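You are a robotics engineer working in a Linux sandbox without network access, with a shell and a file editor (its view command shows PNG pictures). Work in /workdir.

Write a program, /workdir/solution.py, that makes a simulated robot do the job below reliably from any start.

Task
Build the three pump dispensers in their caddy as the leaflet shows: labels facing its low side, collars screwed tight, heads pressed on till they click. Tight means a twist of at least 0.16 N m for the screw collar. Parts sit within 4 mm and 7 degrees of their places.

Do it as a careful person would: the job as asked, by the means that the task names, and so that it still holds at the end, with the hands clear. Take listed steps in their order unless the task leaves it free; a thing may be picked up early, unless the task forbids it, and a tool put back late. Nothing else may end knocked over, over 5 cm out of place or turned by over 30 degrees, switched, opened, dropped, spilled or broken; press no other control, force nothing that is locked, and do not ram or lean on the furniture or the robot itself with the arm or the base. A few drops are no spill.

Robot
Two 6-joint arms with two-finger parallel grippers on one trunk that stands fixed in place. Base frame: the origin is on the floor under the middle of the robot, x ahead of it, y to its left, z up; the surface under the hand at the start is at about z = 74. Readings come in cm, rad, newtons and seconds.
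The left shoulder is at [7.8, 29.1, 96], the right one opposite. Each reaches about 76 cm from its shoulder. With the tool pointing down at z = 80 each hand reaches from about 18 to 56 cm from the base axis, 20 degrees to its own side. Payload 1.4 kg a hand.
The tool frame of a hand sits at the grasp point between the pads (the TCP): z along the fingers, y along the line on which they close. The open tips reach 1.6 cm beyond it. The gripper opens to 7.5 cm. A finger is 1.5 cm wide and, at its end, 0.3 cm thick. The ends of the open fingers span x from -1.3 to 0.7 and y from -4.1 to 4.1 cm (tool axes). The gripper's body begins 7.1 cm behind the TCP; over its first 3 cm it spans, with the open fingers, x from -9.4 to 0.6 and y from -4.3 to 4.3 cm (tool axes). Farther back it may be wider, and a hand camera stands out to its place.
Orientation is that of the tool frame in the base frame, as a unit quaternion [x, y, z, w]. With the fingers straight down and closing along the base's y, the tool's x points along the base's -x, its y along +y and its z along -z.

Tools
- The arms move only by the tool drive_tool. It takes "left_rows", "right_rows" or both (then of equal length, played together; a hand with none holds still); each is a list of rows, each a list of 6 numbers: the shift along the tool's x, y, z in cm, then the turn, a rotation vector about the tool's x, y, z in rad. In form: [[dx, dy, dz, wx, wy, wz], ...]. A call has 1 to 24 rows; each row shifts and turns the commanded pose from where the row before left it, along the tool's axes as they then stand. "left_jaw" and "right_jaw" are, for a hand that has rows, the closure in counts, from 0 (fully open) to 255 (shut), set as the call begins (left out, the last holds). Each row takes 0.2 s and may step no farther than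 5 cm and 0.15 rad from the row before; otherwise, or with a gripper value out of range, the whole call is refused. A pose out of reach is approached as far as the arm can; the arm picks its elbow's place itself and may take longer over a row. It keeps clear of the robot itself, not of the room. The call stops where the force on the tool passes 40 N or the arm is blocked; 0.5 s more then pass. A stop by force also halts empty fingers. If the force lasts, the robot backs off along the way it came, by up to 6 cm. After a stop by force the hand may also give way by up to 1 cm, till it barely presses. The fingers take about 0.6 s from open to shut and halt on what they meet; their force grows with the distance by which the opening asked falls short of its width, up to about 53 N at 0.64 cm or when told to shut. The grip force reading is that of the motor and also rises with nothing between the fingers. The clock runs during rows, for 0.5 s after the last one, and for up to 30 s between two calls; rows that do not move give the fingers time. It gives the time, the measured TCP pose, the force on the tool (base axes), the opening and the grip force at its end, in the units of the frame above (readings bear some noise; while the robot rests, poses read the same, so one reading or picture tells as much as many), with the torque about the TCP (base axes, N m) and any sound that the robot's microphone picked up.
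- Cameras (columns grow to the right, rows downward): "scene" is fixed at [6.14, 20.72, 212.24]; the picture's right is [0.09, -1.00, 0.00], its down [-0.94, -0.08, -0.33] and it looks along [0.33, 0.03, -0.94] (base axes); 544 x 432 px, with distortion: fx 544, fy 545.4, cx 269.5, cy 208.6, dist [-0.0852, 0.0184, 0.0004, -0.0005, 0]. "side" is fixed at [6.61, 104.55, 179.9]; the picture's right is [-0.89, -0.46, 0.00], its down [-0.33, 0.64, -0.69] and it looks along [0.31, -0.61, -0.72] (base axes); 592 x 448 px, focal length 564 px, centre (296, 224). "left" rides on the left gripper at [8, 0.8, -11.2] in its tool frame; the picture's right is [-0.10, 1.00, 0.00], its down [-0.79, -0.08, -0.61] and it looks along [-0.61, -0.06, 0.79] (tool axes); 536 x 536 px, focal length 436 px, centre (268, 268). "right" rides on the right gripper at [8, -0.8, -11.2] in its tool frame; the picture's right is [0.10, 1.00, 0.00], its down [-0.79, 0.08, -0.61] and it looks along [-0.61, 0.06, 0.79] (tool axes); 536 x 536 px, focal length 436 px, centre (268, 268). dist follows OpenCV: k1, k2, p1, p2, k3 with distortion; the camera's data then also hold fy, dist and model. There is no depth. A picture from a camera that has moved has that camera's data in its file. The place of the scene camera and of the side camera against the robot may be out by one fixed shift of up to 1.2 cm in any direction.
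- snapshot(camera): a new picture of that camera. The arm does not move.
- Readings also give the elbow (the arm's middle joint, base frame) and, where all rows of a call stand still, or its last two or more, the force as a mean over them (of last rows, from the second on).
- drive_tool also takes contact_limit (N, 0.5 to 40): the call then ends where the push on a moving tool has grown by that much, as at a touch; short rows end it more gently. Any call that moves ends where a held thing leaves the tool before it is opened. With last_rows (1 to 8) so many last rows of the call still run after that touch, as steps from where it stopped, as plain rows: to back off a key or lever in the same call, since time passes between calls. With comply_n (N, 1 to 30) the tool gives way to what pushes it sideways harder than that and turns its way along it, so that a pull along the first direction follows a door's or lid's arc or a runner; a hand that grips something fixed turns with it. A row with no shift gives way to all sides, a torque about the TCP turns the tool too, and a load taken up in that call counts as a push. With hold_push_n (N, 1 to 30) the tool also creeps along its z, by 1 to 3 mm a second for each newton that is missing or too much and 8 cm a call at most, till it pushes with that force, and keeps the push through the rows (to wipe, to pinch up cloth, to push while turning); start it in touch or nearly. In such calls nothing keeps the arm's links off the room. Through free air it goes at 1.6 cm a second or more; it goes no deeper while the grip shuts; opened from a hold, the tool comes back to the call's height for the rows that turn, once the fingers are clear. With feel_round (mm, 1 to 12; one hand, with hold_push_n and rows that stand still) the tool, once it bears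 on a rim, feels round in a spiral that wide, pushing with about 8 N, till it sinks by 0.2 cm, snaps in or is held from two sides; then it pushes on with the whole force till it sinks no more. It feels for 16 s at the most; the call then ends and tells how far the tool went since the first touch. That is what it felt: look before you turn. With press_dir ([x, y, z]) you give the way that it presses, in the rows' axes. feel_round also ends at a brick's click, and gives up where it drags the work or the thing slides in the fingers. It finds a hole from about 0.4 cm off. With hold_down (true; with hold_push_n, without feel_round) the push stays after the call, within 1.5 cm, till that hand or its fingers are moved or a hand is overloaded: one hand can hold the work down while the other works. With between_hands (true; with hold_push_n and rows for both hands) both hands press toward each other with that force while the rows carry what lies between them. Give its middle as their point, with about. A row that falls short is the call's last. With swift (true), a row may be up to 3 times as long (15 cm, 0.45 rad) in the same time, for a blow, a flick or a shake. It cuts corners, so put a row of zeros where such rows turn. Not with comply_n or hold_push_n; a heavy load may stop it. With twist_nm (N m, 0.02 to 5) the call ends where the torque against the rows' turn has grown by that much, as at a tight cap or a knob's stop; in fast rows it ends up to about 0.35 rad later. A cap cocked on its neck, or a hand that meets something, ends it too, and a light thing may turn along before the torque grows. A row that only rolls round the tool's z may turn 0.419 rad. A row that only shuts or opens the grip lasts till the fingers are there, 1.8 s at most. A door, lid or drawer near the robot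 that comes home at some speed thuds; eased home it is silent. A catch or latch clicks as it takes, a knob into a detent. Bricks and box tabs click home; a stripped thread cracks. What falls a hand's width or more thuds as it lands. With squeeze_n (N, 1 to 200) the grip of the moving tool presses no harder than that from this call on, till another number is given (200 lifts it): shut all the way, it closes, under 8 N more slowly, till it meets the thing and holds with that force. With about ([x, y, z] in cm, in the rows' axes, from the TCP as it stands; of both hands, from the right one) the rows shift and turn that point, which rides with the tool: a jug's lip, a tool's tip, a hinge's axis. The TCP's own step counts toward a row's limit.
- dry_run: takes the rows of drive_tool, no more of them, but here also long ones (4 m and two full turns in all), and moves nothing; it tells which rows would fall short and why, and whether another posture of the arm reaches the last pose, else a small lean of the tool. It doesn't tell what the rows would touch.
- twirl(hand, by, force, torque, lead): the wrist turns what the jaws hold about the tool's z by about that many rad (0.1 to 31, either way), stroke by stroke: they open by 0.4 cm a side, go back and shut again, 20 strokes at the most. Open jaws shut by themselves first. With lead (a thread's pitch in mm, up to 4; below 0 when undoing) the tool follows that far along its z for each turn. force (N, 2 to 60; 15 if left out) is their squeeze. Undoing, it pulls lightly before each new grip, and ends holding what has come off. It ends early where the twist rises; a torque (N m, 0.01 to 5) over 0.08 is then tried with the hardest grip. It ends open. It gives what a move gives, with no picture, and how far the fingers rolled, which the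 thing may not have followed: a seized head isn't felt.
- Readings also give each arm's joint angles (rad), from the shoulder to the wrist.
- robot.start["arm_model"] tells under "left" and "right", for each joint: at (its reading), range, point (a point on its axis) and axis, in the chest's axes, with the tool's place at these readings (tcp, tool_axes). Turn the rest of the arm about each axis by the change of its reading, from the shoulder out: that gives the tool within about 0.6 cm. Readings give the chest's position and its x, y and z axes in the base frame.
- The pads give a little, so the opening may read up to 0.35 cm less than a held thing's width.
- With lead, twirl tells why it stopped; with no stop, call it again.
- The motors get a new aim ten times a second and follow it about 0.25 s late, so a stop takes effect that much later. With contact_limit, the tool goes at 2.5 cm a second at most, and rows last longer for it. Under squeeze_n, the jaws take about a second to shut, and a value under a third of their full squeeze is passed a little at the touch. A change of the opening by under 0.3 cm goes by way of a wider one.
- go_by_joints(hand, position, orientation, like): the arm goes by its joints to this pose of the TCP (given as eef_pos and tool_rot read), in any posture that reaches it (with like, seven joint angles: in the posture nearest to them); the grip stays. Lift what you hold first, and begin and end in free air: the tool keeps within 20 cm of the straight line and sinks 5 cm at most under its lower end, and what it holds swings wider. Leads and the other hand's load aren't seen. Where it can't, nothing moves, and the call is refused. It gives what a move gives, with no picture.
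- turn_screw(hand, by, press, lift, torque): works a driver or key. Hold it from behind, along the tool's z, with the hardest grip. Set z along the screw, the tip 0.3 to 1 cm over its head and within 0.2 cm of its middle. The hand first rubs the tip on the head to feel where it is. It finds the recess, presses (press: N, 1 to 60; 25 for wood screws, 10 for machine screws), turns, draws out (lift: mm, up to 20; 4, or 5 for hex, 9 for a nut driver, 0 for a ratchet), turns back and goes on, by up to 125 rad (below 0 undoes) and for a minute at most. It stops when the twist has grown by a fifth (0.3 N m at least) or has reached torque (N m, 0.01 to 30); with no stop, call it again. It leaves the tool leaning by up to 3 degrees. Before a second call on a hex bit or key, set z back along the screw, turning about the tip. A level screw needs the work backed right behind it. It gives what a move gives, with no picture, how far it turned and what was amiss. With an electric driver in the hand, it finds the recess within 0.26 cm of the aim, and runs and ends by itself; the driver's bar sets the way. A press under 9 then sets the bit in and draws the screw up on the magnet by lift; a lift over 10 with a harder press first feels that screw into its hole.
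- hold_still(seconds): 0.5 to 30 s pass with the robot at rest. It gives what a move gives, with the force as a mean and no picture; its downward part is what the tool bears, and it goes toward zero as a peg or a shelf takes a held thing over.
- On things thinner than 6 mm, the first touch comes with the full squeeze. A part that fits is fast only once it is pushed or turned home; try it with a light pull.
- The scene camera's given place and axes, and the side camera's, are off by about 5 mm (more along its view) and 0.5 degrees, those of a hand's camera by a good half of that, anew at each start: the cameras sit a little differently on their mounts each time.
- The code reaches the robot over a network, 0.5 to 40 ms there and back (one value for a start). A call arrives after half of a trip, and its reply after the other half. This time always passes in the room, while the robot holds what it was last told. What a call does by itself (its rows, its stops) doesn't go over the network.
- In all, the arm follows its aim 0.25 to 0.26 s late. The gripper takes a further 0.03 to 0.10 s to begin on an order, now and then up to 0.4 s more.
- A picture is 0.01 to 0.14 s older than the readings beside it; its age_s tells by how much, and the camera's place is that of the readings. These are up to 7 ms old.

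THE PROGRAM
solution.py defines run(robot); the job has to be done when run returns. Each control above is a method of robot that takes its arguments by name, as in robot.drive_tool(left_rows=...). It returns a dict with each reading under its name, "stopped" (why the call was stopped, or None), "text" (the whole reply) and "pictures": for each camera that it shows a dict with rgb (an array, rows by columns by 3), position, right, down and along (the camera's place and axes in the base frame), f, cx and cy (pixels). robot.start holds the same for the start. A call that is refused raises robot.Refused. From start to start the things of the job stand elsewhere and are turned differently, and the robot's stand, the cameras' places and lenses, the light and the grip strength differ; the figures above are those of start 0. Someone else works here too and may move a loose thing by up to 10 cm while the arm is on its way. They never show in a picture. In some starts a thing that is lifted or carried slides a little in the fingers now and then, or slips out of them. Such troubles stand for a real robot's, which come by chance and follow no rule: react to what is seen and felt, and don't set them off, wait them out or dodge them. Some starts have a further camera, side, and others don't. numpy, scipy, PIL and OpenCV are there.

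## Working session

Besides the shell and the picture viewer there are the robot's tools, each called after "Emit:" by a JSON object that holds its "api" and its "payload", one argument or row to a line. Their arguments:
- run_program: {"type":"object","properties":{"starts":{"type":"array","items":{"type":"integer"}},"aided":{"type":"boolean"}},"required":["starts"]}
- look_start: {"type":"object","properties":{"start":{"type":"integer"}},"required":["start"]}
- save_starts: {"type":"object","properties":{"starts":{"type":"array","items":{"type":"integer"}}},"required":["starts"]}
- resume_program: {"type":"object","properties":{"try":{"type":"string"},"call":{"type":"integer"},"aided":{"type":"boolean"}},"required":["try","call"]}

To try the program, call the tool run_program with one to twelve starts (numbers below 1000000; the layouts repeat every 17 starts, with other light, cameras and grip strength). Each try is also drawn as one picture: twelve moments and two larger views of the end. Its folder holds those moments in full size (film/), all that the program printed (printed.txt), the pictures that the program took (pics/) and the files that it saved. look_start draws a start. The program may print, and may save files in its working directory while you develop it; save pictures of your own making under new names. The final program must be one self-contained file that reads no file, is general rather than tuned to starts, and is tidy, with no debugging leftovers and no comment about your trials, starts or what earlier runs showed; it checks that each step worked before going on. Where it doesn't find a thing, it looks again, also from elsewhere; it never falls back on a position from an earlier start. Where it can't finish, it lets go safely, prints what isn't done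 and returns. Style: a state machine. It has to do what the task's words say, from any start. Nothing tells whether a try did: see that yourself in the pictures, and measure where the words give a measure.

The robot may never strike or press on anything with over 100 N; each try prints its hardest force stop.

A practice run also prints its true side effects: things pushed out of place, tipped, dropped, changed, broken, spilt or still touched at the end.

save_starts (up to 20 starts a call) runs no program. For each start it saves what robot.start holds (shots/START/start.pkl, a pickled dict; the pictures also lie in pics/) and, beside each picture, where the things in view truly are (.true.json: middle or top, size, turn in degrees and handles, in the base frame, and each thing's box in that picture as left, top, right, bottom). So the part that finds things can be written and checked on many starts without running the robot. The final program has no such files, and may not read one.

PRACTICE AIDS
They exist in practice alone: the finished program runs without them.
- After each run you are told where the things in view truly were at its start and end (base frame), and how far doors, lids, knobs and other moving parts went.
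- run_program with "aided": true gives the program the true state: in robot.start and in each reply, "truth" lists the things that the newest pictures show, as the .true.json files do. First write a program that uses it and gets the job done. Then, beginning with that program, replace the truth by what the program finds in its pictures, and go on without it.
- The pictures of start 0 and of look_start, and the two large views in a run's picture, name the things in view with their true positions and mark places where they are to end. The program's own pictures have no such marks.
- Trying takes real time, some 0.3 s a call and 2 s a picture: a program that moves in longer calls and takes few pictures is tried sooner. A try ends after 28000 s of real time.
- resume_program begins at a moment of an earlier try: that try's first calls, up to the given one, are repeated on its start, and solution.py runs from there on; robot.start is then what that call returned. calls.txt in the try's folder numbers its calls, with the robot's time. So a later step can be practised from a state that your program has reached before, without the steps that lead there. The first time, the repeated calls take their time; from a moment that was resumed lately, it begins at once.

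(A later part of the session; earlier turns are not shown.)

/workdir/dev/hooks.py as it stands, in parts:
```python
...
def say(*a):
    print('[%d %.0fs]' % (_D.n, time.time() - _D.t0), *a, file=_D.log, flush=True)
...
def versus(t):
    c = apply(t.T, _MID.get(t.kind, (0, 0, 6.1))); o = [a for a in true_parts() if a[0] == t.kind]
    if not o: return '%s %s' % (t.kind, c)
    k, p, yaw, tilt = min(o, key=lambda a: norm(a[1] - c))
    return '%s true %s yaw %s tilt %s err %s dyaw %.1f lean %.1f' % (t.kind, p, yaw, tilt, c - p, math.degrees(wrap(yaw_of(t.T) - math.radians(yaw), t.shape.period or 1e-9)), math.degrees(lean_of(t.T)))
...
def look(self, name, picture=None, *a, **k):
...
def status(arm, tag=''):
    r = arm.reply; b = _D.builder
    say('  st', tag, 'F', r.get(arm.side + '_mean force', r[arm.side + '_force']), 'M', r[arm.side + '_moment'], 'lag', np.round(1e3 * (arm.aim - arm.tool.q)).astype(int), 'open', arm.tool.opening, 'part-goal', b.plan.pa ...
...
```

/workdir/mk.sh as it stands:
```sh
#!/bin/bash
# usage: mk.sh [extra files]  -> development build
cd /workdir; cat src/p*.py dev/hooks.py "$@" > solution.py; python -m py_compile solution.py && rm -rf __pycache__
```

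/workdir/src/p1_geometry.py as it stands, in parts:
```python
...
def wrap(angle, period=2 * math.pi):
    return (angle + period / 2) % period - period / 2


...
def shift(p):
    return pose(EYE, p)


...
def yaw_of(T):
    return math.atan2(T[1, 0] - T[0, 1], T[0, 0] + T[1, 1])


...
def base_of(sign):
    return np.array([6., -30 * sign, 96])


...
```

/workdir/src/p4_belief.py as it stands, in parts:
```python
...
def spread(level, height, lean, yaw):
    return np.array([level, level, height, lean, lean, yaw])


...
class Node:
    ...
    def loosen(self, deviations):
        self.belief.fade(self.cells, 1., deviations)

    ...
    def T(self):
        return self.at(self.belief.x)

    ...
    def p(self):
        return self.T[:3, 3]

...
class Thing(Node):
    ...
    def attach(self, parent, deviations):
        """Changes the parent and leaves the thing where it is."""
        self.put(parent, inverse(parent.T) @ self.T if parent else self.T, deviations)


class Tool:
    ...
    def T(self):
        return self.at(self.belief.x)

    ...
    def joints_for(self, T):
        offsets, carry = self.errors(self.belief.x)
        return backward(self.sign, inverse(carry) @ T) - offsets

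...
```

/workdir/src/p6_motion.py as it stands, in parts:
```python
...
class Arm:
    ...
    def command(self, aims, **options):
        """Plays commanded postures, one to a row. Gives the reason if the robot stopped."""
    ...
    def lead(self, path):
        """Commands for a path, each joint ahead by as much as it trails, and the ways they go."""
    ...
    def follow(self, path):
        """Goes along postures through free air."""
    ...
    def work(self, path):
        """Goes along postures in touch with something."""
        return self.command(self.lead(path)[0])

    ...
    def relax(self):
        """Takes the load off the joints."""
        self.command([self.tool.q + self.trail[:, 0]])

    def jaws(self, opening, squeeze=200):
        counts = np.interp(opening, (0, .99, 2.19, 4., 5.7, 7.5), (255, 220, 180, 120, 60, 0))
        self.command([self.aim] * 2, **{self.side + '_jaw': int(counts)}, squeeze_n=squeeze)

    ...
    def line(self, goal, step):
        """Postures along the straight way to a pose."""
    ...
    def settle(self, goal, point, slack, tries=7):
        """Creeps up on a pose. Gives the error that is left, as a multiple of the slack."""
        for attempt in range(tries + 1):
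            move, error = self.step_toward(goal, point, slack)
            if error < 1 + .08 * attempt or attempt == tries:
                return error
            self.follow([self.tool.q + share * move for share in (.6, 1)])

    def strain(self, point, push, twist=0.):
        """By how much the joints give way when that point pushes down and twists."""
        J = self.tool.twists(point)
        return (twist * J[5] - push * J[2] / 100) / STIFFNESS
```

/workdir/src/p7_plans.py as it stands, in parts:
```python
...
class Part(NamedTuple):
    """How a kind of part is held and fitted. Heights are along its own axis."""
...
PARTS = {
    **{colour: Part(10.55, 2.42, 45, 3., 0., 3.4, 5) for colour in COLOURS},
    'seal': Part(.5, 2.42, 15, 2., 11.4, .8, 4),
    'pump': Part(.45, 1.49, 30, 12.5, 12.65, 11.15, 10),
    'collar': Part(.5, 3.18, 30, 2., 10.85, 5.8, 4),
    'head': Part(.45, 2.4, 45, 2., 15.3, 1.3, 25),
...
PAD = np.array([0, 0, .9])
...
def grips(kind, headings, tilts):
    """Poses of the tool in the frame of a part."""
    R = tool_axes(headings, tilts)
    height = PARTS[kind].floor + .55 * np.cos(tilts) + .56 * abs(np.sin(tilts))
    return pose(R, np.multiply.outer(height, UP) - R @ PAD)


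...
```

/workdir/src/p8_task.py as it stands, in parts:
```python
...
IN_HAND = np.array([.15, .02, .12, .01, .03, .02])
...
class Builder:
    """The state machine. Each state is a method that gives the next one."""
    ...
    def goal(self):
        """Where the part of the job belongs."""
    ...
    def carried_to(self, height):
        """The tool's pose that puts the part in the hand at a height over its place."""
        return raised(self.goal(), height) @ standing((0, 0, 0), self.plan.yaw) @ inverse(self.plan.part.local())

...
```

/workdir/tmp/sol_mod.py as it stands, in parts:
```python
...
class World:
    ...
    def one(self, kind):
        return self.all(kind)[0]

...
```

```bash
cd /workdir/runs/010_start12; sed -E 's/err \[[^]]*\] dyaw [-0-9.]+ lean [0-9.]+//g' log.txt | grep -v "jaws\|settle\|look" | cut -c1-210 | head -90
```

```text
[170 0s] == align collar of the green bottle
[172 9s]       collar true [52.1 14.8 95.6] yaw 146.0 tilt 0 
[172 9s]       green true [52.2 15.6 81.3] yaw -68.0 tilt 0 
[176 17s]       collar true [52.3 15.5 93.7] yaw 143.0 tilt 1 
[176 17s]       green true [52.2 15.6 81.3] yaw -68.0 tilt 0 
[178 21s] == seat collar of the green bottle
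[179 23s]   st  F [3.5, -0.6, 0.5] M [0.02, 0.04, -0.04] lag [ -6 -26   2  -8  10   9] open 3.04 part-goal [-0.06 -0.    4.41]
[179 23s] collar true [52.2 15.5 91.6] yaw 146.0 tilt 1 
[180 25s]   st  F [2.1, -1.2, -0.1] M [0.0, 0.05, -0.03] lag [ -6 -27  11 -13  13  10] open 3.04 part-goal [-0.01 -0.04  2.95]
[180 25s] collar true [52.2 15.5 90.1] yaw 147.0 tilt 1 
[181 27s]   st  F [-0.5, -0.1, 0.7] M [-0.01, 0.03, -0.02] lag [ -6  18  10 -16   9   9] open 3.04 part-goal [-0.1   0.1   1.43]
[181 27s] collar true [52.2 15.6 88.6] yaw 147.0 tilt 1 
[182 30s]   st  F [-1.0, 0.5, 0.3] M [0.0, 0.03, -0.03] lag [  0  23  11 -15  10   9] open 3.04 part-goal [-0.03 -0.03  0.89]
[182 30s] collar true [52.3 15.6 88. ] yaw 147.0 tilt 0 
[183 33s]   st  F [0.5, 0.0, 4.5] M [-0.08, -0.11, 0.05] lag [ -7  39  19  26  -7 -11] open 3.04 part-goal [-0.02  0.06  0.83]
[183 33s] collar true [52.2 15.6 87.9] yaw 147.0 tilt 1 
[184 34s]       collar true [52.2 15.6 87.9] yaw 147.0 tilt 1 
[184 34s]       green true [52.2 15.7 81.3] yaw -68.0 tilt 0 
[184 35s] range [-1.5 -1.4 -1.3 -1.2 -1.1 -1.  -0.9 -0.8 -0.7 -0.6 -0.5 -0.4 -0.3 -0.2 -0.1  0.   0.1  0.2  0.3  0.4  0.5  0.6  0.7  0.8  0.9  1.   1.1  1.2  1.3  1.4  1.5] tilt 0.34906585039886606
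[189 45s]       collar true [52.1 15.7 87.9] yaw 147.0 tilt 0 
[189 45s]       green true [52.1 15.7 81.3] yaw -68.0 tilt 0 
[191 53s]   st  F [2.2, -0.4, 3.4] M [0.0, 0.12, 0.04] lag [ -6  -5  17  -3 -20 -23] open 3.05 part-goal [0.08 0.15 0.76]
[191 53s]    turned to 0.01 of 0.00 collar true [52.1 15.5 87.9] yaw 103.0 tilt 1  green true [52.2 15.6 81.3] yaw -72.0 tilt 1  caddy true [49.2 22.8 77.1] yaw 112.0 tilt 0 
[192 57s]   st  F [-2.3, -0.6, 1.3] M [-0.04, -0.03, 0.06] lag [ -9  35 -10  27 -16 -24] open 3.05 part-goal [ 0.18 -0.02  0.71]
[192 57s]    turned to -0.79 of -0.80 collar true [52.2 15.6 87.8] yaw 57.0 tilt 0  green true [52.2 15.6 81.3] yaw -73.0 tilt 0  caddy true [49.2 22.8 77.1] yaw 112.0 tilt 0 
[197 67s]       collar true [52.2 15.6 87.8] yaw 57.0 tilt 0 
[197 67s]       green true [52.2 15.6 81.3] yaw -73.0 tilt 0 
[199 75s]   st  F [1.8, 0.9, 4.8] M [-0.06, 0.05, 0.07] lag [ -4  -7  25 -11 -19 -26] open 3.08 part-goal [0.01 0.09 0.55]
[199 75s]    turned to 0.01 of 0.00 collar true [52.1 15.4 87.8] yaw 13.0 tilt 1  green true [52.2 15.5 81.3] yaw -74.0 tilt 1  caddy true [49.2 22.8 77.1] yaw 112.0 tilt 0 
[200 79s]   st  F [-2.3, 1.1, 2.6] M [-0.01, 0.01, 0.04] lag [ -6  33  -2  16 -15 -25] open 3.08 part-goal [ 0.12 -0.01  0.58]
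[200 79s]    turned to -0.79 of -0.80 collar true [52.2 15.5 87.8] yaw -33.0 tilt 0  green true [52.2 15.6 81.3] yaw -74.0 tilt 0  caddy true [49.2 22.8 77.1] yaw 112.0 tilt 0 
[206 89s]       collar true [52.2 15.6 87.8] yaw -33.0 tilt 0 
[206 89s]       green true [52.2 15.6 81.3] yaw -74.0 tilt 0 
[208 96s]   st  F [2.8, -0.1, 3.3] M [0.03, 0.02, 0.06] lag [ -7 -14  26  -9 -24 -22] open 3.06 part-goal [-0.08 -0.03  0.54]
[208 96s]    turned to 0.01 of 0.00 collar true [52.2 15.5 87.8] yaw -78.0 tilt 1  green true [52.2 15.6 81.3] yaw -75.0 tilt 1  caddy true [49.2 22.8 77.1] yaw 112.0 tilt 0 
[209 100s]   st  F [-2.6, 1.4, 1.6] M [-0.03, -0.07, 0.03] lag [ -9  30  -3  25 -20 -24] open 3.06 part-goal [ 0.08 -0.06  0.58]
[209 100s]    turned to -0.79 of -0.80 collar true [52.3 15.6 87.7] yaw -124.0 tilt 1  green true [52.2 15.6 81.3] yaw -75.0 tilt 1  caddy true [49.2 22.8 77.1] yaw 112.0 tilt 0 
[213 108s]       collar true [52.2 15.6 87.7] yaw -124.0 tilt 0 
[213 108s]       green true [52.2 15.6 81.3] yaw -75.0 tilt 0 
[215 114s]   st  F [1.8, -0.5, 3.3] M [0.01, -0.01, 0.06] lag [ -3  -8  20  -2 -21 -19] open 3.07 part-goal [0.11 0.17 0.45]
[215 114s]    turned to 0.02 of 0.00 collar true [52.2 15.5 87.7] yaw -170.0 tilt 1  green true [52.2 15.6 81.3] yaw -75.0 tilt 1  caddy true [49.2 22.8 77.1] yaw 112.0 tilt 0 
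[216 119s]   st  F [-3.2, 0.6, 1.5] M [0.01, -0.08, 0.08] lag [ -4  37 -10  32 -20 -21] open 3.07 part-goal [0.23 0.06 0.54]
[216 119s]    turned to -0.79 of -0.80 collar true [52.3 15.6 87.6] yaw 144.0 tilt 1  green true [52.2 15.6 81.3] yaw -75.0 tilt 1  caddy true [49.2 22.8 77.1] yaw 112.0 tilt 0 
[221 128s]       collar true [52.2 15.6 87.6] yaw 144.0 tilt 0 
[221 128s]       green true [52.2 15.6 81.3] yaw -75.0 tilt 0 
[223 135s]   st  F [2.6, 0.3, 4.0] M [-0.04, 0.02, 0.05] lag [ -2 -12  31  -9 -16 -24] open 3.06 part-goal [0.14 0.17 0.29]
[223 135s]    turned to 0.02 of 0.00 collar true [52.2 15.4 87.6] yaw 96.0 tilt 1  green true [52.2 15.5 81.3] yaw -75.0 tilt 1  caddy true [49.2 22.8 77.1] yaw 112.0 tilt 0 
[224 139s]   st  F [-2.2, -0.2, 1.5] M [-0.02, -0.05, 0.06] lag [ -5  34  -5  23 -10 -21] open 3.06 part-goal [ 0.22 -0.01  0.36]
[224 139s]    turned to -0.79 of -0.80 collar true [52.2 15.5 87.6] yaw 50.0 tilt 1  green true [52.2 15.6 81.3] yaw -75.0 tilt 1  caddy true [49.2 22.8 77.1] yaw 112.0 tilt 0 
[228 148s]       collar true [52.2 15.6 87.5] yaw 50.0 tilt 0 
[228 148s]       green true [52.2 15.6 81.3] yaw -75.0 tilt 0 
[230 155s]   st  F [2.9, -0.3, 4.0] M [-0.06, 0.16, 0.05] lag [ -4  -6  18  -3 -18 -23] open 3.1 part-goal [0.11 0.05 0.22]
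[230 155s]    turned to 0.02 of 0.00 collar true [52.1 15.4 87.5] yaw 4.0 tilt 1  green true [52.1 15.5 81.3] yaw -75.0 tilt 1  caddy true [49.2 22.8 77.1] yaw 112.0 tilt 0 
[231 161s]   st  F [-2.5, 0.5, 1.7] M [0.01, -0.02, 0.06] lag [ -5  34  -8  22 -13 -21] open 3.1 part-goal [ 0.18 -0.07  0.17]
[231 161s]    turned to -0.79 of -0.80 collar true [52.2 15.5 87.5] yaw -42.0 tilt 0  green true [52.2 15.6 81.3] yaw -75.0 tilt 0  caddy true [49.2 22.8 77.1] yaw 112.0 tilt 0 
[236 170s]       collar true [52.2 15.6 87.5] yaw -43.0 tilt 0 
[236 170s]       green true [52.2 15.6 81.3] yaw -75.0 tilt 0 
[238 179s]   st  F [1.3, -1.2, 2.7] M [0.03, 0.03, 0.04] lag [ -2  -7  19  -9 -23 -21] open 3.08 part-goal [0.07 0.22 0.17]
[238 179s]    turned to 0.01 of 0.00 collar true [52.2 15.5 87.5] yaw -85.0 tilt 1  green true [52.2 15.6 81.3] yaw -75.0 tilt 1  caddy true [49.2 22.8 77.1] yaw 112.0 tilt 0 
[239 184s]   st  F [-2.6, 1.2, 2.4] M [0.02, -0.08, 0.03] lag [ -5  36  -9  23 -23 -23] open 3.08 part-goal [ 0.25 -0.03  0.3 ]
[239 184s]    turned to -0.79 of -0.80 collar true [52.2 15.6 87.4] yaw -130.0 tilt 1  green true [52.2 15.6 81.3] yaw -75.0 tilt 0  caddy true [49.2 22.8 77.1] yaw 112.0 tilt 0 
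[243 192s]       collar true [52.2 15.6 87.4] yaw -131.0 tilt 0 
[243 192s]       green true [52.2 15.6 81.3] yaw -75.0 tilt 0 
[245 200s]   st  F [2.2, 0.4, 1.9] M [-0.05, 0.06, 0.06] lag [ -2  -2  17  -4 -20 -19] open 3.09 part-goal [0.16 0.09 0.15]
[245 200s]    turned to 0.01 of 0.00 collar true [52.1 15.5 87.4] yaw -176.0 tilt 1  green true [52.2 15.5 81.3] yaw -75.0 tilt 1  caddy true [49.2 22.8 77.1] yaw 112.0 tilt 0 
[246 207s]   st  F [-2.5, 0.5, 2.9] M [0.04, -0.06, 0.11] lag [ -3  38  -8  25 -22 -26] open 3.09 part-goal [0.28 0.04 0.18]
[246 207s]    turned to -0.78 of -0.80 collar true [52.2 15.5 87.3] yaw 138.0 tilt 0  green true [52.2 15.6 81.3] yaw -75.0 tilt 0  caddy true [49.2 22.8 77.1] yaw 112.0 tilt 0 
[250 216s]       collar true [52.2 15.6 87.3] yaw 138.0 tilt 0 
[250 216s]       green true [52.2 15.6 81.3] yaw -75.0 tilt 0 
[252 225s]   st  F [1.6, -0.4, 1.8] M [-0.11, -0.05, 0.38] lag [  0  -8  21   0 -25 -58] open 3.06 part-goal [0.24 0.22 0.04]
[252 225s]    turned to 0.05 of 0.00 collar true [52.4 15.4 87.3] yaw 99.0 tilt 0  green true [52.4 15.4 81.3] yaw -101.0 tilt 0  caddy true [52.7 23.2 77.1] yaw 88.0 tilt 0 
[252 225s] END cpu 10
```

```bash
cd /workdir && cat > dev/x1.py <<'EOF'
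RESUME='/workdir/runs/010_start12/c0178_seat.pkl'
PARTS['collar']=Part(.5, 3.18, 30, 2., 11.6, 5.05, 4)
def stop_at(b):
    return False
def seat(self):
    _, arm, part, grip, _ = self.plan;tool=arm.tool;w=self.world;bottle=w.one('green')
    self.job.spec=PARTS[part.kind]
    if part.kind=='head':
        path = arm.line(self.carried_to(.8), .3)
        for k in range(0,len(path),2): arm.work(path[k:k+2]);say(versus(part))
        for f in (2,5,8,12,16,20,25,30,35):
            q=tool.joints_for(self.carried_to(min(.8,part.p[2]-self.goal()[2,3])))
            if arm.work([q + share * arm.strain(part.p, f) for share in (1, 1)]):break
            say(f,versus(part))
        return self.release
    path = arm.line(self.carried_to(0), .5)
    arm.work([*path,path[-1] + arm.strain(part.p, 3)]);say(versus(part))
    tilt=math.atan2(-grip[2,0],-grip[2,2]);out=math.atan2(*(bottle.p-base_of(tool.sign))[1::-1])
    hi,lo=out+1.25,out-1.25
    at=lambda h,z:shift((*bottle.p[:2],z))@grips('collar',h,tilt+0*np.array(h))
    head=lambda:out+wrap(math.atan2(-tool.T[0,1],tool.T[1,1])-out)
    turned=0;Mz=lambda:arm.reply['left_moment'][2];z0=part.p[2]
    def tell():say('   turned %.2f'%turned,versus(part),versus(bottle),versus(self.caddy))
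    h=head();push=3;step=3
    while turned<16:
        if h<lo+.02:
            z=z0-.3*turned/6.283
            arm.relax();part.attach(bottle,spread(.05,.1,.02,0));arm.jaws(4.6)
            arm.follow(tool.joints_for(at(np.linspace(head(),hi,18)[1:],z)));arm.settle(at(hi,z),PAD,spread(.2,.2,.04,.2),3)
            arm.jaws(0,25);part.attach(tool,IN_HAND);h=hi
        step=min(h-lo,max(11.9-turned,.15)) if push==3 else .04
        hh=np.linspace(h,h-step,2+int(step/.14))[1:];q=tool.joints_for(at(hh,z0-.3*turned/6.283))
        h0=head();arm.command(arm.lead(q+arm.strain(part.p,push))[0],**({'twist_nm':.2} if step>.2 else {}));status(arm);h-=step;turned+=h0-head();tell()
        if Mz()>.15:push=12
        if Mz()>.33:break
    arm.relax();status(arm);tell()
    bottle.loosen(spread(.1,0,0,.12));self.caddy.loosen(spread(.3,0,0,.03));w.look('left',seek=False)
    for _ in range(2):
        e=wrap(yaw_of(self.caddy.T)-yaw_of(bottle.T),math.pi/2);say('yaw error',e)
        arm.work(tool.joints_for(at(head()+e*np.array([.5,1]),part.p[2])));tell()
        bottle.loosen(spread(.1,0,0,.12));w.look('left',seek=False)
    return self.release
Builder.seat=seat
EOF
./mk.sh dev/x1.py
```

```text
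(no output)
```

Emit:
{"api": "resume_program", "payload": {
  "try": "010_start12",
  "call": 178,
  "aided": true
}}

```text
start 12: the program ran to its end; ended at 302 s after 7 calls; force stops 0; side effects: none; picture: runs/011_start12/film.png
truly, at the start (base frame, cm): caddy middle [49.2, 22.8, 77.1], turned 112.0 degrees; green bottle middle [36.7, 31.0, 80.1], turned -171.0 degrees; neck seal middle [29.7, 32.0, 74.6], turned -146.0 degrees; pump middle [50.0, -7.0, 82.4], turned -90.0 degrees; brown bottle middle [40.7, 45.9, 80.1], turned -100.0 degrees; neck seal middle [43.3, 53.8, 74.6], turned -69.0 degrees; pump middle [50.0, -13.0, 82.4], turned -90.0 degrees; blue bottle middle [23.5, 38.6, 80.1], turned 111.0 degrees; neck seal middle [27.5, -4.2, 74.6], turned 51.0 degrees; pump middle [50.0, -19.0, 82.4], turned -90.0 degrees; screw collar middle [41.8, 7.0, 75.1], turned 90.0 degrees; pump head middle [37.4, 18.1, 75.1], turned 157.0 degrees; screw collar middle [21.6, -10.3, 75.1], turned -159.0 degrees; pump head middle [36.1, 2.4, 75.1], turned 87.0 degrees; screw collar middle [41.4, -3.6, 75.1], turned 83.0 degrees; pump head middle [29.2, 19.4, 75.1], turned 72.0 degrees
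truly, at the end (base frame, cm): caddy middle [49.2, 22.8, 77.1], turned 112.0 degrees; green bottle middle [52.2, 15.6, 81.3], turned -68.0 degrees; neck seal middle [29.7, 32.0, 74.6], turned -146.0 degrees; pump middle [52.1, 15.6, 84.3], turned -68.0 degrees; brown bottle middle [49.1, 22.7, 81.3], turned -68.0 degrees; neck seal middle [43.3, 53.8, 74.6], turned -69.0 degrees; pump middle [50.0, -13.0, 82.4], turned -90.0 degrees; blue bottle middle [46.1, 30.1, 81.3], turned -158.0 degrees; pump middle [50.0, -19.0, 82.4], turned -90.0 degrees; screw collar middle [53.6, 2.0, 75.1], turned -71.0 degrees; pump head middle [37.4, 18.1, 75.1], turned 157.0 degrees; screw collar middle [21.6, -10.3, 75.1], turned -159.0 degrees; pump head middle [36.1, 2.4, 75.1], turned 87.0 degrees; screw collar middle [41.4, -3.6, 75.1], turned 83.0 degrees; pump head middle [29.2, 19.4, 75.1], turned 72.0 degrees; leaflet middle [72.1, 8.6, 87.3], turned -84.0 degrees
i,z),PAD,spread(.2,.2,.04,.2),3)
    ~~~~~~~~~~^^^^^^^^^^^^^^^^^^^^^^^^^^^^^^^^^^^^^^^^^^^^^^^^^^^^^^
  File "solution.py", line 1268, in follow
    return self.learn(ways, norm(self.tool.q - start))
           ~~~~~~~~~~^^^^^^^^^^^^^^^^^^^^^^^^^^^^^^^^^
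  File "solution.py", line 1289, in learn
    raise Setback('the %s arm is held back' % self.side)
<run_path>.Setback: the left arm is held back
```

```bash
cd /workdir/runs/011_start12; sed -E 's/err \[[^]]*\] dyaw [-0-9.]+ lean [0-9.]+//g' log.txt | grep -v "jaws\|settle" | cut -c1-200 | head -120
```

```text
[178 0s] == seat collar of the green bottle
[179 2s]   st  F [-0.7, 0.9, 0.5] M [0.0, 0.0, 0.0] lag [-116  102 -127  122  157  173] open 0.03 part-goal [-3.71 -7.08 -0.18]
[179 2s] collar true [53.6  2.  75.1] yaw -71.0 tilt 0 
[180 5s]   st  F [-3.0, 0.4, -0.7] M [0.04, -0.01, 0.0] lag [-139   96 -149   72   90  181] open 0.03 part-goal [-3.72 -6.85 -1.04]
[180 5s]    turned 1.05 collar true [53.6  2.  75.1] yaw -71.0 tilt 0  green true [52.2 15.6 81.3] yaw -68.0 tilt 0  caddy true [49.2 22.8 77.1] yaw 112.0 tilt 0 
[185 13s] Traceback (most recent call last):
  File "solution.py", line 1749, in run
    b.step() if hasattr(b, 'step') else setattr(b, 'state', b.state())
                                                            ~~~~~~~^^
  File "solution.py", line 1783, in seat
    ~~~~~~~~~~^^^^^^^^^^^^^^^^^^^^^^^^^^^^^^^^^^^^^^^^^^^^^^^^^^^^^^
  File "solution.py", line 1268, in follow
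    return self.learn(ways, norm(self.tool.q - start))
           ~~~~~~~~~~^^^^^^^^^^^^^^^^^^^^^^^^^^^^^^^^^
  File "solution.py", line 1289, in learn
    raise Setback('the %s arm is held back' % self.side)
<run_path>.Setback: the left arm is held back

[185 13s] END cpu 1
```

```bash
cd /workdir/runs/011_start12; sed -n 165,185p calls.txt; echo; sed -n 165,180p ../010_start12/calls.txt; ls film pics | head -40
```

```text
165 268.2 s drive_tool
166 269.3 s drive_tool
167 270.4 s drive_tool
168 272.2 s drive_tool
169 273.5 s drive_tool
170 273.5 s snapshot
171 277.9 s drive_tool
172 277.9 s snapshot
173 279.7 s drive_tool
174 280.8 s drive_tool
175 281.9 s drive_tool
176 281.9 s snapshot
177 283.6 s drive_tool
178 284.7 s drive_tool
179 288.1 s drive_tool
180 290.6 s drive_tool
181 291.8 s drive_tool
182 293.1 s drive_tool
183 298.4 s drive_tool
184 301.1 s drive_tool
185 302.2 s drive_tool

165 268.2 s drive_tool
166 269.3 s drive_tool
167 270.4 s drive_tool
168 272.2 s drive_tool
169 273.5 s drive_tool
170 273.5 s snapshot
171 278.7 s drive_tool
172 278.7 s snapshot
173 280.5 s drive_tool
174 281.6 s drive_tool
175 282.8 s drive_tool
176 282.8 s snapshot
177 284.4 s drive_tool
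178 285.5 s drive_tool
179 287.1 s drive_tool
180 288.6 s drive_tool
film:
00_273s.png
01_273s.png
02_273s.png
03_288s.png
04_288s.png
05_288s.png
06_288s.png
07_288s.png
08_288s.png
09_302s.png
10_302s.png
11_302s.pngls: cannot access 'pics': No such file or directory
```

View /workdir/runs/011_start12/film.png

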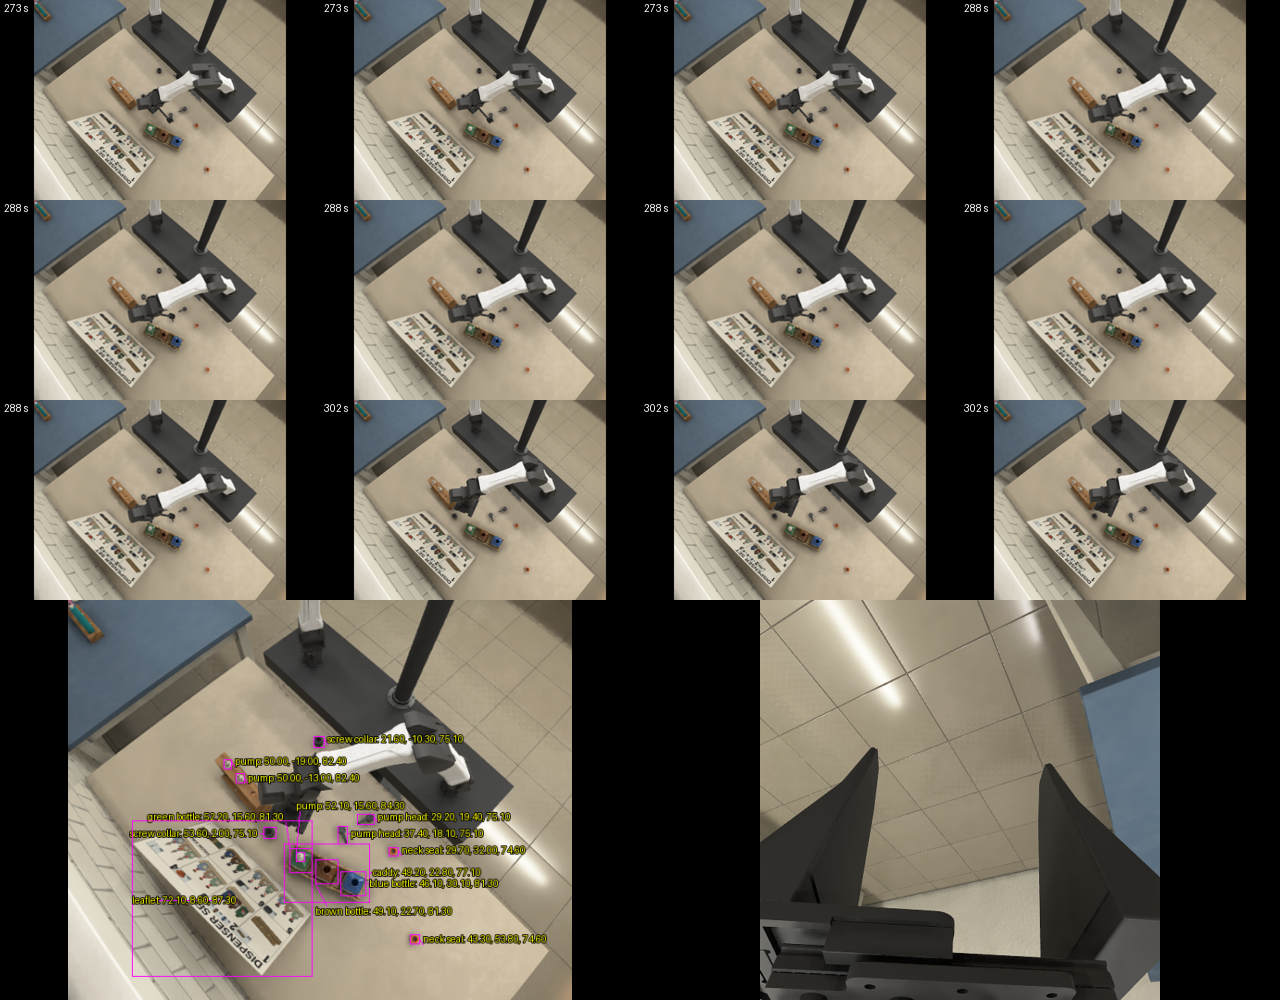

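```bash
cd /workdir && sed -i "s#010_start12/c0178_seat#009_start12/c0170_align#" dev/x1.py && ./mk.sh dev/x1.py
```

```text
(no output)
```

Emit:
{"api": "resume_program", "payload": {
  "try": "009_start12",
  "call": 170,
  "aided": true
}}

```text
start 12: the program ran to its end; ended at 451 s after 99 calls; force stops 0; side effects: none; picture: runs/012_start12/film.png
truly, at the start (base frame, cm): caddy middle [49.2, 22.8, 77.1], turned 112.0 degrees; green bottle middle [36.7, 31.0, 80.1], turned -171.0 degrees; neck seal middle [29.7, 32.0, 74.6], turned -146.0 degrees; pump middle [50.0, -7.0, 82.4], turned -90.0 degrees; brown bottle middle [40.7, 45.9, 80.1], turned -100.0 degrees; neck seal middle [43.3, 53.8, 74.6], turned -69.0 degrees; pump middle [50.0, -13.0, 82.4], turned -90.0 degrees; blue bottle middle [23.5, 38.6, 80.1], turned 111.0 degrees; neck seal middle [27.5, -4.2, 74.6], turned 51.0 degrees; pump middle [50.0, -19.0, 82.4], turned -90.0 degrees; screw collar middle [41.8, 7.0, 75.1], turned 90.0 degrees; pump head middle [37.4, 18.1, 75.1], turned 157.0 degrees; screw collar middle [21.6, -10.3, 75.1], turned -159.0 degrees; pump head middle [36.1, 2.4, 75.1], turned 87.0 degrees; screw collar middle [41.4, -3.6, 75.1], turned 83.0 degrees; pump head middle [29.2, 19.4, 75.1], turned 72.0 degrees
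truly, at the end (base frame, cm): caddy middle [49.2, 22.8, 77.1], turned 112.0 degrees; green bottle middle [52.1, 15.7, 81.3], turned -68.0 degrees; neck seal middle [29.7, 32.0, 74.6], turned -146.0 degrees; pump middle [52.2, 15.7, 84.3], turned -68.0 degrees; brown bottle middle [49.1, 22.7, 81.3], turned -68.0 degrees; neck seal middle [43.3, 53.8, 74.6], turned -69.0 degrees; pump middle [50.0, -13.0, 82.4], turned -90.0 degrees; blue bottle middle [46.1, 30.1, 81.3], turned -158.0 degrees; pump middle [50.0, -19.0, 82.4], turned -90.0 degrees; screw collar middle [52.1, 15.7, 87.3], turned 136.0 degrees; pump head middle [37.4, 18.1, 75.1], turned 157.0 degrees; screw collar middle [21.6, -10.3, 75.1], turned -159.0 degrees; pump head middle [53.7, 16.3, 91.7], turned 112.0 degrees; screw collar middle [41.4, -3.6, 75.1], turned 83.0 degrees; pump head middle [29.2, 19.4, 75.1], turned 72.0 degrees; leaflet middle [72.1, 8.6, 87.3], turned -84.0 degrees
```

```bash
cd /workdir/runs/012_start12; sed -E 's/err \[[^]]*\] dyaw [-0-9.]+ lean [0-9.]+//g' log.txt | grep -v "jaws\|settle" | cut -c1-200 | head -120
```

```text
[170 0s] == align collar of the green bottle
[172 11s] look left 0.3s gre0.78 rac1.00 col0.93 pum0.52
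[172 11s]       collar true [52.2 14.9 95.6] yaw 146.0 tilt 0 
[172 11s]       green true [52.2 15.6 81.3] yaw -68.0 tilt 0 
[176 17s] look left 0.3s gre0.67 rac1.00 col0.99 pum0.53
[176 17s]       collar true [52.2 15.5 93.6] yaw 143.0 tilt 0 
[176 17s]       green true [52.2 15.6 81.3] yaw -68.0 tilt 0 
[177 19s] == seat collar of the green bottle
[178 23s]   st  F [-0.4, 0.0, 4.3] M [-0.04, -0.09, -0.04] lag [ 4 37 28 16  9 16] open 3.1 part-goal [-0.11  0.16  0.09]
[178 23s] collar true [52.1 15.6 87.9] yaw 147.0 tilt 1 
[179 28s]   st  F [-2.4, 1.1, 2.0] M [0.03, -0.05, 0.02] lag [ -5  44 -16  31 -19 -24] open 3.1 part-goal [0.06 0.05 0.16]
[179 28s]    turned 1.03 collar true [52.2 15.6 87.9] yaw 87.0 tilt 0  green true [52.2 15.6 81.3] yaw -73.0 tilt 0  caddy true [49.2 22.8 77.1] yaw 112.0 tilt 0 
[188 59s]   st  F [-3.1, 0.8, 1.0] M [-0.05, -0.04, 0.01] lag [ -3  42 -16  19 -10 -18] open 3.09 part-goal [ 0.02 -0.   -0.11]
[188 59s]    turned 3.54 collar true [52.2 15.5 87.8] yaw -57.0 tilt 1  green true [52.2 15.6 81.3] yaw -74.0 tilt 1  caddy true [49.2 22.8 77.1] yaw 112.0 tilt 0 
[195 95s]   st  F [-3.5, 1.7, 2.6] M [0.01, 0.0, 0.04] lag [ -3  49 -25  25 -17 -21] open 3.12 part-goal [-0.11 -0.1  -0.24]
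[195 95s]    turned 6.02 collar true [52.2 15.5 87.7] yaw 160.0 tilt 1  green true [52.2 15.6 81.3] yaw -75.0 tilt 1  caddy true [49.2 22.8 77.1] yaw 112.0 tilt 0 
[202 133s]   st  F [-3.5, 1.0, 2.5] M [-0.02, -0.06, 0.01] lag [ -3  40  -9  17 -18 -18] open 3.09 part-goal [ 0.01  0.2  -0.48]
[202 133s]    turned 8.51 collar true [52.2 15.4 87.5] yaw 17.0 tilt 1  green true [52.2 15.5 81.3] yaw -75.0 tilt 1  caddy true [49.2 22.8 77.1] yaw 112.0 tilt 0 
[210 178s]   st  F [-2.0, 0.4, 1.5] M [-0.05, 0.08, 0.04] lag [ -3  46 -27  25 -10 -17] open 3.08 part-goal [ 0.01 -0.19 -0.46]
[210 178s]    turned 11.01 collar true [52.1 15.4 87.4] yaw -127.0 tilt 1  green true [52.1 15.5 81.3] yaw -75.0 tilt 1  caddy true [49.2 22.8 77.1] yaw 112.0 tilt 0 
[217 200s]   st  F [1.2, -0.2, 4.0] M [-0.02, -0.01, 0.07] lag [ -4  -1  19 -12 -18 -24] open 3.06 part-goal [-0.25 -0.   -0.67]
[217 200s]    turned 11.87 collar true [52.2 15.4 87.4] yaw -176.0 tilt 1  green true [52.2 15.5 81.3] yaw -75.0 tilt 1  caddy true [49.2 22.8 77.1] yaw 112.0 tilt 0 
[218 203s]   st  F [1.3, -0.9, 3.5] M [-0.04, -0.01, 0.06] lag [ -6  -5  28 -16 -16 -21] open 3.06 part-goal [-0.21  0.04 -0.69]
[218 203s]    turned 12.02 collar true [52.3 15.5 87.4] yaw 175.0 tilt 1  green true [52.2 15.5 81.3] yaw -75.0 tilt 1  caddy true [49.2 22.8 77.1] yaw 112.0 tilt 0 
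[219 207s]   st  F [1.8, -0.5, 3.7] M [-0.06, 0.0, 0.06] lag [ -5  -6  27 -15 -16 -20] open 3.06 part-goal [-0.19  0.16 -0.73]
[219 207s]    turned 12.17 collar true [52.3 15.5 87.4] yaw 166.0 tilt 1  green true [52.2 15.5 81.3] yaw -75.0 tilt 1  caddy true [49.2 22.8 77.1] yaw 112.0 tilt 0 
[220 211s]   st  F [-2.9, 0.6, 3.4] M [-0.06, -0.02, 0.07] lag [ -6  38  -2  15 -14 -22] open 3.06 part-goal [-0.04  0.04 -0.6 ]
[220 211s]    turned 12.32 collar true [52.3 15.5 87.4] yaw 158.0 tilt 1  green true [52.2 15.5 81.3] yaw -75.0 tilt 1  caddy true [49.2 22.8 77.1] yaw 112.0 tilt 0 
[221 214s]   st  F [-1.9, 0.7, 3.7] M [-0.06, -0.09, 0.05] lag [ -7  46  -9  25 -15 -21] open 3.06 part-goal [-0.06  0.05 -0.55]
[221 214s]    turned 12.47 collar true [52.3 15.5 87.4] yaw 149.0 tilt 1  green true [52.2 15.5 81.3] yaw -75.0 tilt 1  caddy true [49.2 22.8 77.1] yaw 112.0 tilt 0 
[222 217s]   st  F [-1.9, 0.8, 3.8] M [-0.08, -0.07, 0.06] lag [ -6  44  -4  22 -13 -28] open 3.06 part-goal [-0.03  0.09 -0.63]
[222 217s]    turned 12.62 collar true [52.3 15.5 87.3] yaw 141.0 tilt 1  green true [52.2 15.6 81.3] yaw -75.0 tilt 1  caddy true [49.2 22.8 77.1] yaw 112.0 tilt 0 
[223 220s]   st  F [-3.0, 0.6, 3.9] M [-0.07, -0.11, 0.21] lag [ -6  43  -2  21 -16 -39] open 3.06 part-goal [ 0.03  0.1  -0.58]
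[223 220s]    turned 12.76 collar true [52.3 15.5 87.3] yaw 133.0 tilt 1  green true [52.2 15.6 81.3] yaw -75.0 tilt 1  caddy true [49.2 22.8 77.1] yaw 112.0 tilt 0 
[224 223s]   st  F [-0.5, 1.0, 15.5] M [-0.08, -0.11, 0.23] lag [ -5 100  53  57  -9 -39] open 3.07 part-goal [ 0.    0.17 -0.29]
[224 223s]    turned 12.80 collar true [52.2 15.6 87.3] yaw 131.0 tilt 0  green true [52.2 15.6 81.3] yaw -76.0 tilt 0  caddy true [49.2 22.8 77.1] yaw 112.0 tilt 0 
[225 225s]   st  F [-2.0, 0.7, 16.5] M [-0.01, -0.12, 0.3] lag [ -2 107  53  57  -9 -40] open 3.07 part-goal [-0.02  0.39 -0.33]
[225 225s]    turned 12.83 collar true [52.2 15.6 87.3] yaw 129.0 tilt 0  green true [52.2 15.6 81.3] yaw -76.0 tilt 0  caddy true [49.2 22.8 77.1] yaw 112.0 tilt 0 
[226 228s]   st  F [-1.9, 0.5, 17.3] M [-0.02, -0.06, 0.35] lag [  4 113  44  63 -14 -53] open 3.07 part-goal [-0.06  0.25 -0.28]
[226 228s]    turned 12.86 collar true [52.2 15.6 87.3] yaw 128.0 tilt 0  green true [52.2 15.6 81.3] yaw -76.0 tilt 0  caddy true [49.2 22.8 77.1] yaw 112.0 tilt 0 
[227 230s]   st  F [0.0, 0.9, 4.1] M [0.01, -0.05, 0.06] lag [ 3  8 -6  4  4  8] open 3.07 part-goal [-0.07  0.29 -0.75]
[227 230s]    turned 12.86 collar true [52.2 15.6 87.3] yaw 128.0 tilt 0  green true [52.2 15.6 81.3] yaw -76.0 tilt 0  caddy true [49.2 22.8 77.1] yaw 112.0 tilt 0 
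[228 232s] look left 0.6s gre0.82 cad1.00 bro0.79 rac0.92 col0.84
[228 232s]       collar true [52.2 15.6 87.3] yaw 128.0 tilt 0 
[228 232s]       green true [52.2 15.6 81.3] yaw -76.0 tilt 0 
[228 232s] yaw error 0.11628533064936741
[229 237s]   st  F [3.1, -0.5, 0.6] M [0.03, 0.09, -0.07] lag [  8 -18  12 -20  12  15] open 3.07 part-goal [-0.05  0.1  -0.57]
[229 237s]    turned 12.86 collar true [52.2 15.7 87.3] yaw 134.0 tilt 0  green true [52.2 15.7 81.3] yaw -69.0 tilt 0  caddy true [49.2 22.8 77.1] yaw 112.0 tilt 0 
[230 238s] look left 0.4s gre0.68 bro0.80 rac0.99 col0.88
[230 238s]       collar true [52.2 15.7 87.3] yaw 134.0 tilt 0 
[230 238s]       green true [52.2 15.7 81.3] yaw -69.0 tilt 0 
[230 239s] yaw error 0.02541428577544802
[231 242s]   st  F [3.2, -0.6, 1.7] M [0.05, 0.07, -0.05] lag [  9 -16   6 -18  10  17] open 3.07 part-goal [-0.02  0.12 -0.5 ]
[231 242s]    turned 12.86 collar true [52.2 15.7 87.3] yaw 136.0 tilt 0  green true [52.2 15.7 81.3] yaw -67.0 tilt 0  caddy true [49.2 22.8 77.1] yaw 112.0 tilt 0 
[232 244s] look left 0.3s gre0.68 bro0.83 rac0.99 col0.88
[232 244s]       collar true [52.2 15.7 87.3] yaw 136.0 tilt 0 
[232 244s]       green true [52.2 15.7 81.3] yaw -67.0 tilt 0 
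[232 244s] == release collar of the green bottle
[236 252s] look left 0.4s fin0.95 fin0.99 gre0.64 rac0.95 col0.94 pum0.60 pum0.46
[236 252s]       collar true [52.3 15.7 87.3] yaw 136.0 tilt 0 
[236 252s]       green true [52.3 15.7 81.3] yaw -67.0 tilt 0 
[236 252s] == choose collar of the green bottle
[236 253s] == fetch head of the green bottle left cost 0.69 tilt 25 [35.39  2.85 73.99]
[239 263s] look left 0.4s fin0.98 fin0.98 cad0.90 rac0.96 col1.00 hea1.00 pum0.92
[239 263s]       head true [36.1  2.4 75.1] yaw 87.0 tilt 0 
[243 269s] look left 0.3s fin0.98 fin0.98 rac0.96 hea0.74
[243 269s]       head true [36.1  2.4 75.1] yaw 87.0 tilt 0 
[247 275s] look left 0.4s cad0.97 rac0.95 col0.92 hea0.98 pum0.80
[247 275s]       head true [36.3  2.1 77.3] yaw 88.0 tilt 0 
[247 275s] == align head of the green bottle
[249 285s] look left 0.3s gre0.98 bro0.80 col0.84 hea0.95 pum0.36
[249 285s]       head true [53.8 16.4 95.5] yaw 112.0 tilt 0 
[249 285s]       green true [52.3 15.7 81.3] yaw -67.0 tilt 0 
[252 292s] look left 0.2s gre1.00 bro0.72 col0.88 hea0.93
[252 292s]       head true [53.7 16.2 93.4] yaw 114.0 tilt 0 
[252 292s]       green true [52.3 15.7 81.3] yaw -67.0 tilt 0 
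[255 297s] == seat head of the green bottle
[256 299s]   st  F [1.8, -0.8, 0.9] M [0.03, 0.01, 0.02] lag [  5 -28  25 -23   9  -8] open 2.36 part-goal [0.1  0.03 1.49]
[256 299s] head true [53.7 16.3 93.1] yaw 112.0 tilt 1 
[257 302s]   st  F [2.1, -0.3, 1.8] M [0.03, 0.04, -0.06] lag [  5 -25  19 -19 -13  10] open 2.36 part-goal [0.11 0.08 1.09]
[257 302s] head true [53.7 16.3 92.7] yaw 112.0 tilt 0 
[258 305s]   st  F [1.35, -0.16, 3.28] M [0.07, -0.02, -0.01] lag [  5  33  20  24 -16  15] open 2.36 part-goal [0.06 0.03 0.98]
[258 305s] 2 head true [53.6 16.3 92.5] yaw 112.0 tilt 0 
[259 308s]   st  F [0.33, 0.49, 5.52] M [0.01, 0.0, -0.01] lag [  5  51  31  42 -23  11] open 2.36 part-goal [0.05 0.05 0.97]
[259 308s] 5 head true [53.6 16.3 92.3] yaw 113.0 tilt 1 
[260 310s]   st  F [0.62, 0.52, 8.4] M [0.05, -0.05, -0.04] lag [  5  68  42  55 -30  11] open 2.36 part-goal [0.02 0.09 0.89]
[260 310s] 8 head true [53.6 16.3 92.2] yaw 113.0 tilt 1 
[261 313s] TEXT None ['heard: snap']
[261 313s]   st  F [0.95, 0.47, 12.81] M [0.05, -0.04, -0.03] lag [  5  87  48  82 -42   8] open 2.36 part-goal [0.03 0.13 0.47]
[261 313s] 12 head true [53.6 16.3 91.7] yaw 113.0 tilt 1 
[262 316s]   st  F [1.09, 0.08, 18.69] M [-0.01, -0.06, 0.02] lag [  5 110  73  88 -54 -12] open 2.36 part-goal [-0.04  0.21  0.43]
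[262 316s] 16 head true [53.7 16.3 91.7] yaw 113.0 tilt 1 
[263 319s]   st  F [0.49, 0.11, 21.97] M [0.01, -0.09, 0.04] lag [  5 137  85 104 -65 -12] open 2.36 part-goal [-0.16  0.28  0.47]
[263 319s] 20 head true [53.7 16.3 91.7] yaw 112.0 tilt 1 
[264 321s]   st  F [1.09, 0.89, 26.08] M [0.07, -0.11, 0.0] lag [  5 159 101 127 -79  12] open 2.36 part-goal [-0.24  0.39  0.04]
[264 321s] 25 head true [53.7 16.3 91.7] yaw 112.0 tilt 1 
[265 325s] TEXT stopped in row 3 (left hand): the arm was blocked; the commanded pose is now the measured one ['stopped in row 3 (left hand): the arm was blocked; the commanded pose is now the measure
[265 325s]   st  F [0.84, 0.61, 32.63] M [-0.03, -0.03, -0.02] lag [0 0 0 0 0 0] open 2.36 part-goal [-0.02 -0.12  0.01]
[265 325s] == release head of the green bottle
[269 331s] look left 0.4s fin0.97 fin0.94 gre0.99 blu0.44 bro0.72 col0.83 hea0.95
[269 331s]       head true [53.7 16.3 91.7] yaw 112.0 tilt 0 
[269 331s]       green true [52.1 15.7 81.3] yaw -68.0 tilt 0 
[269 331s] == choose head of the green bottle
[269 331s] END cpu 13
```

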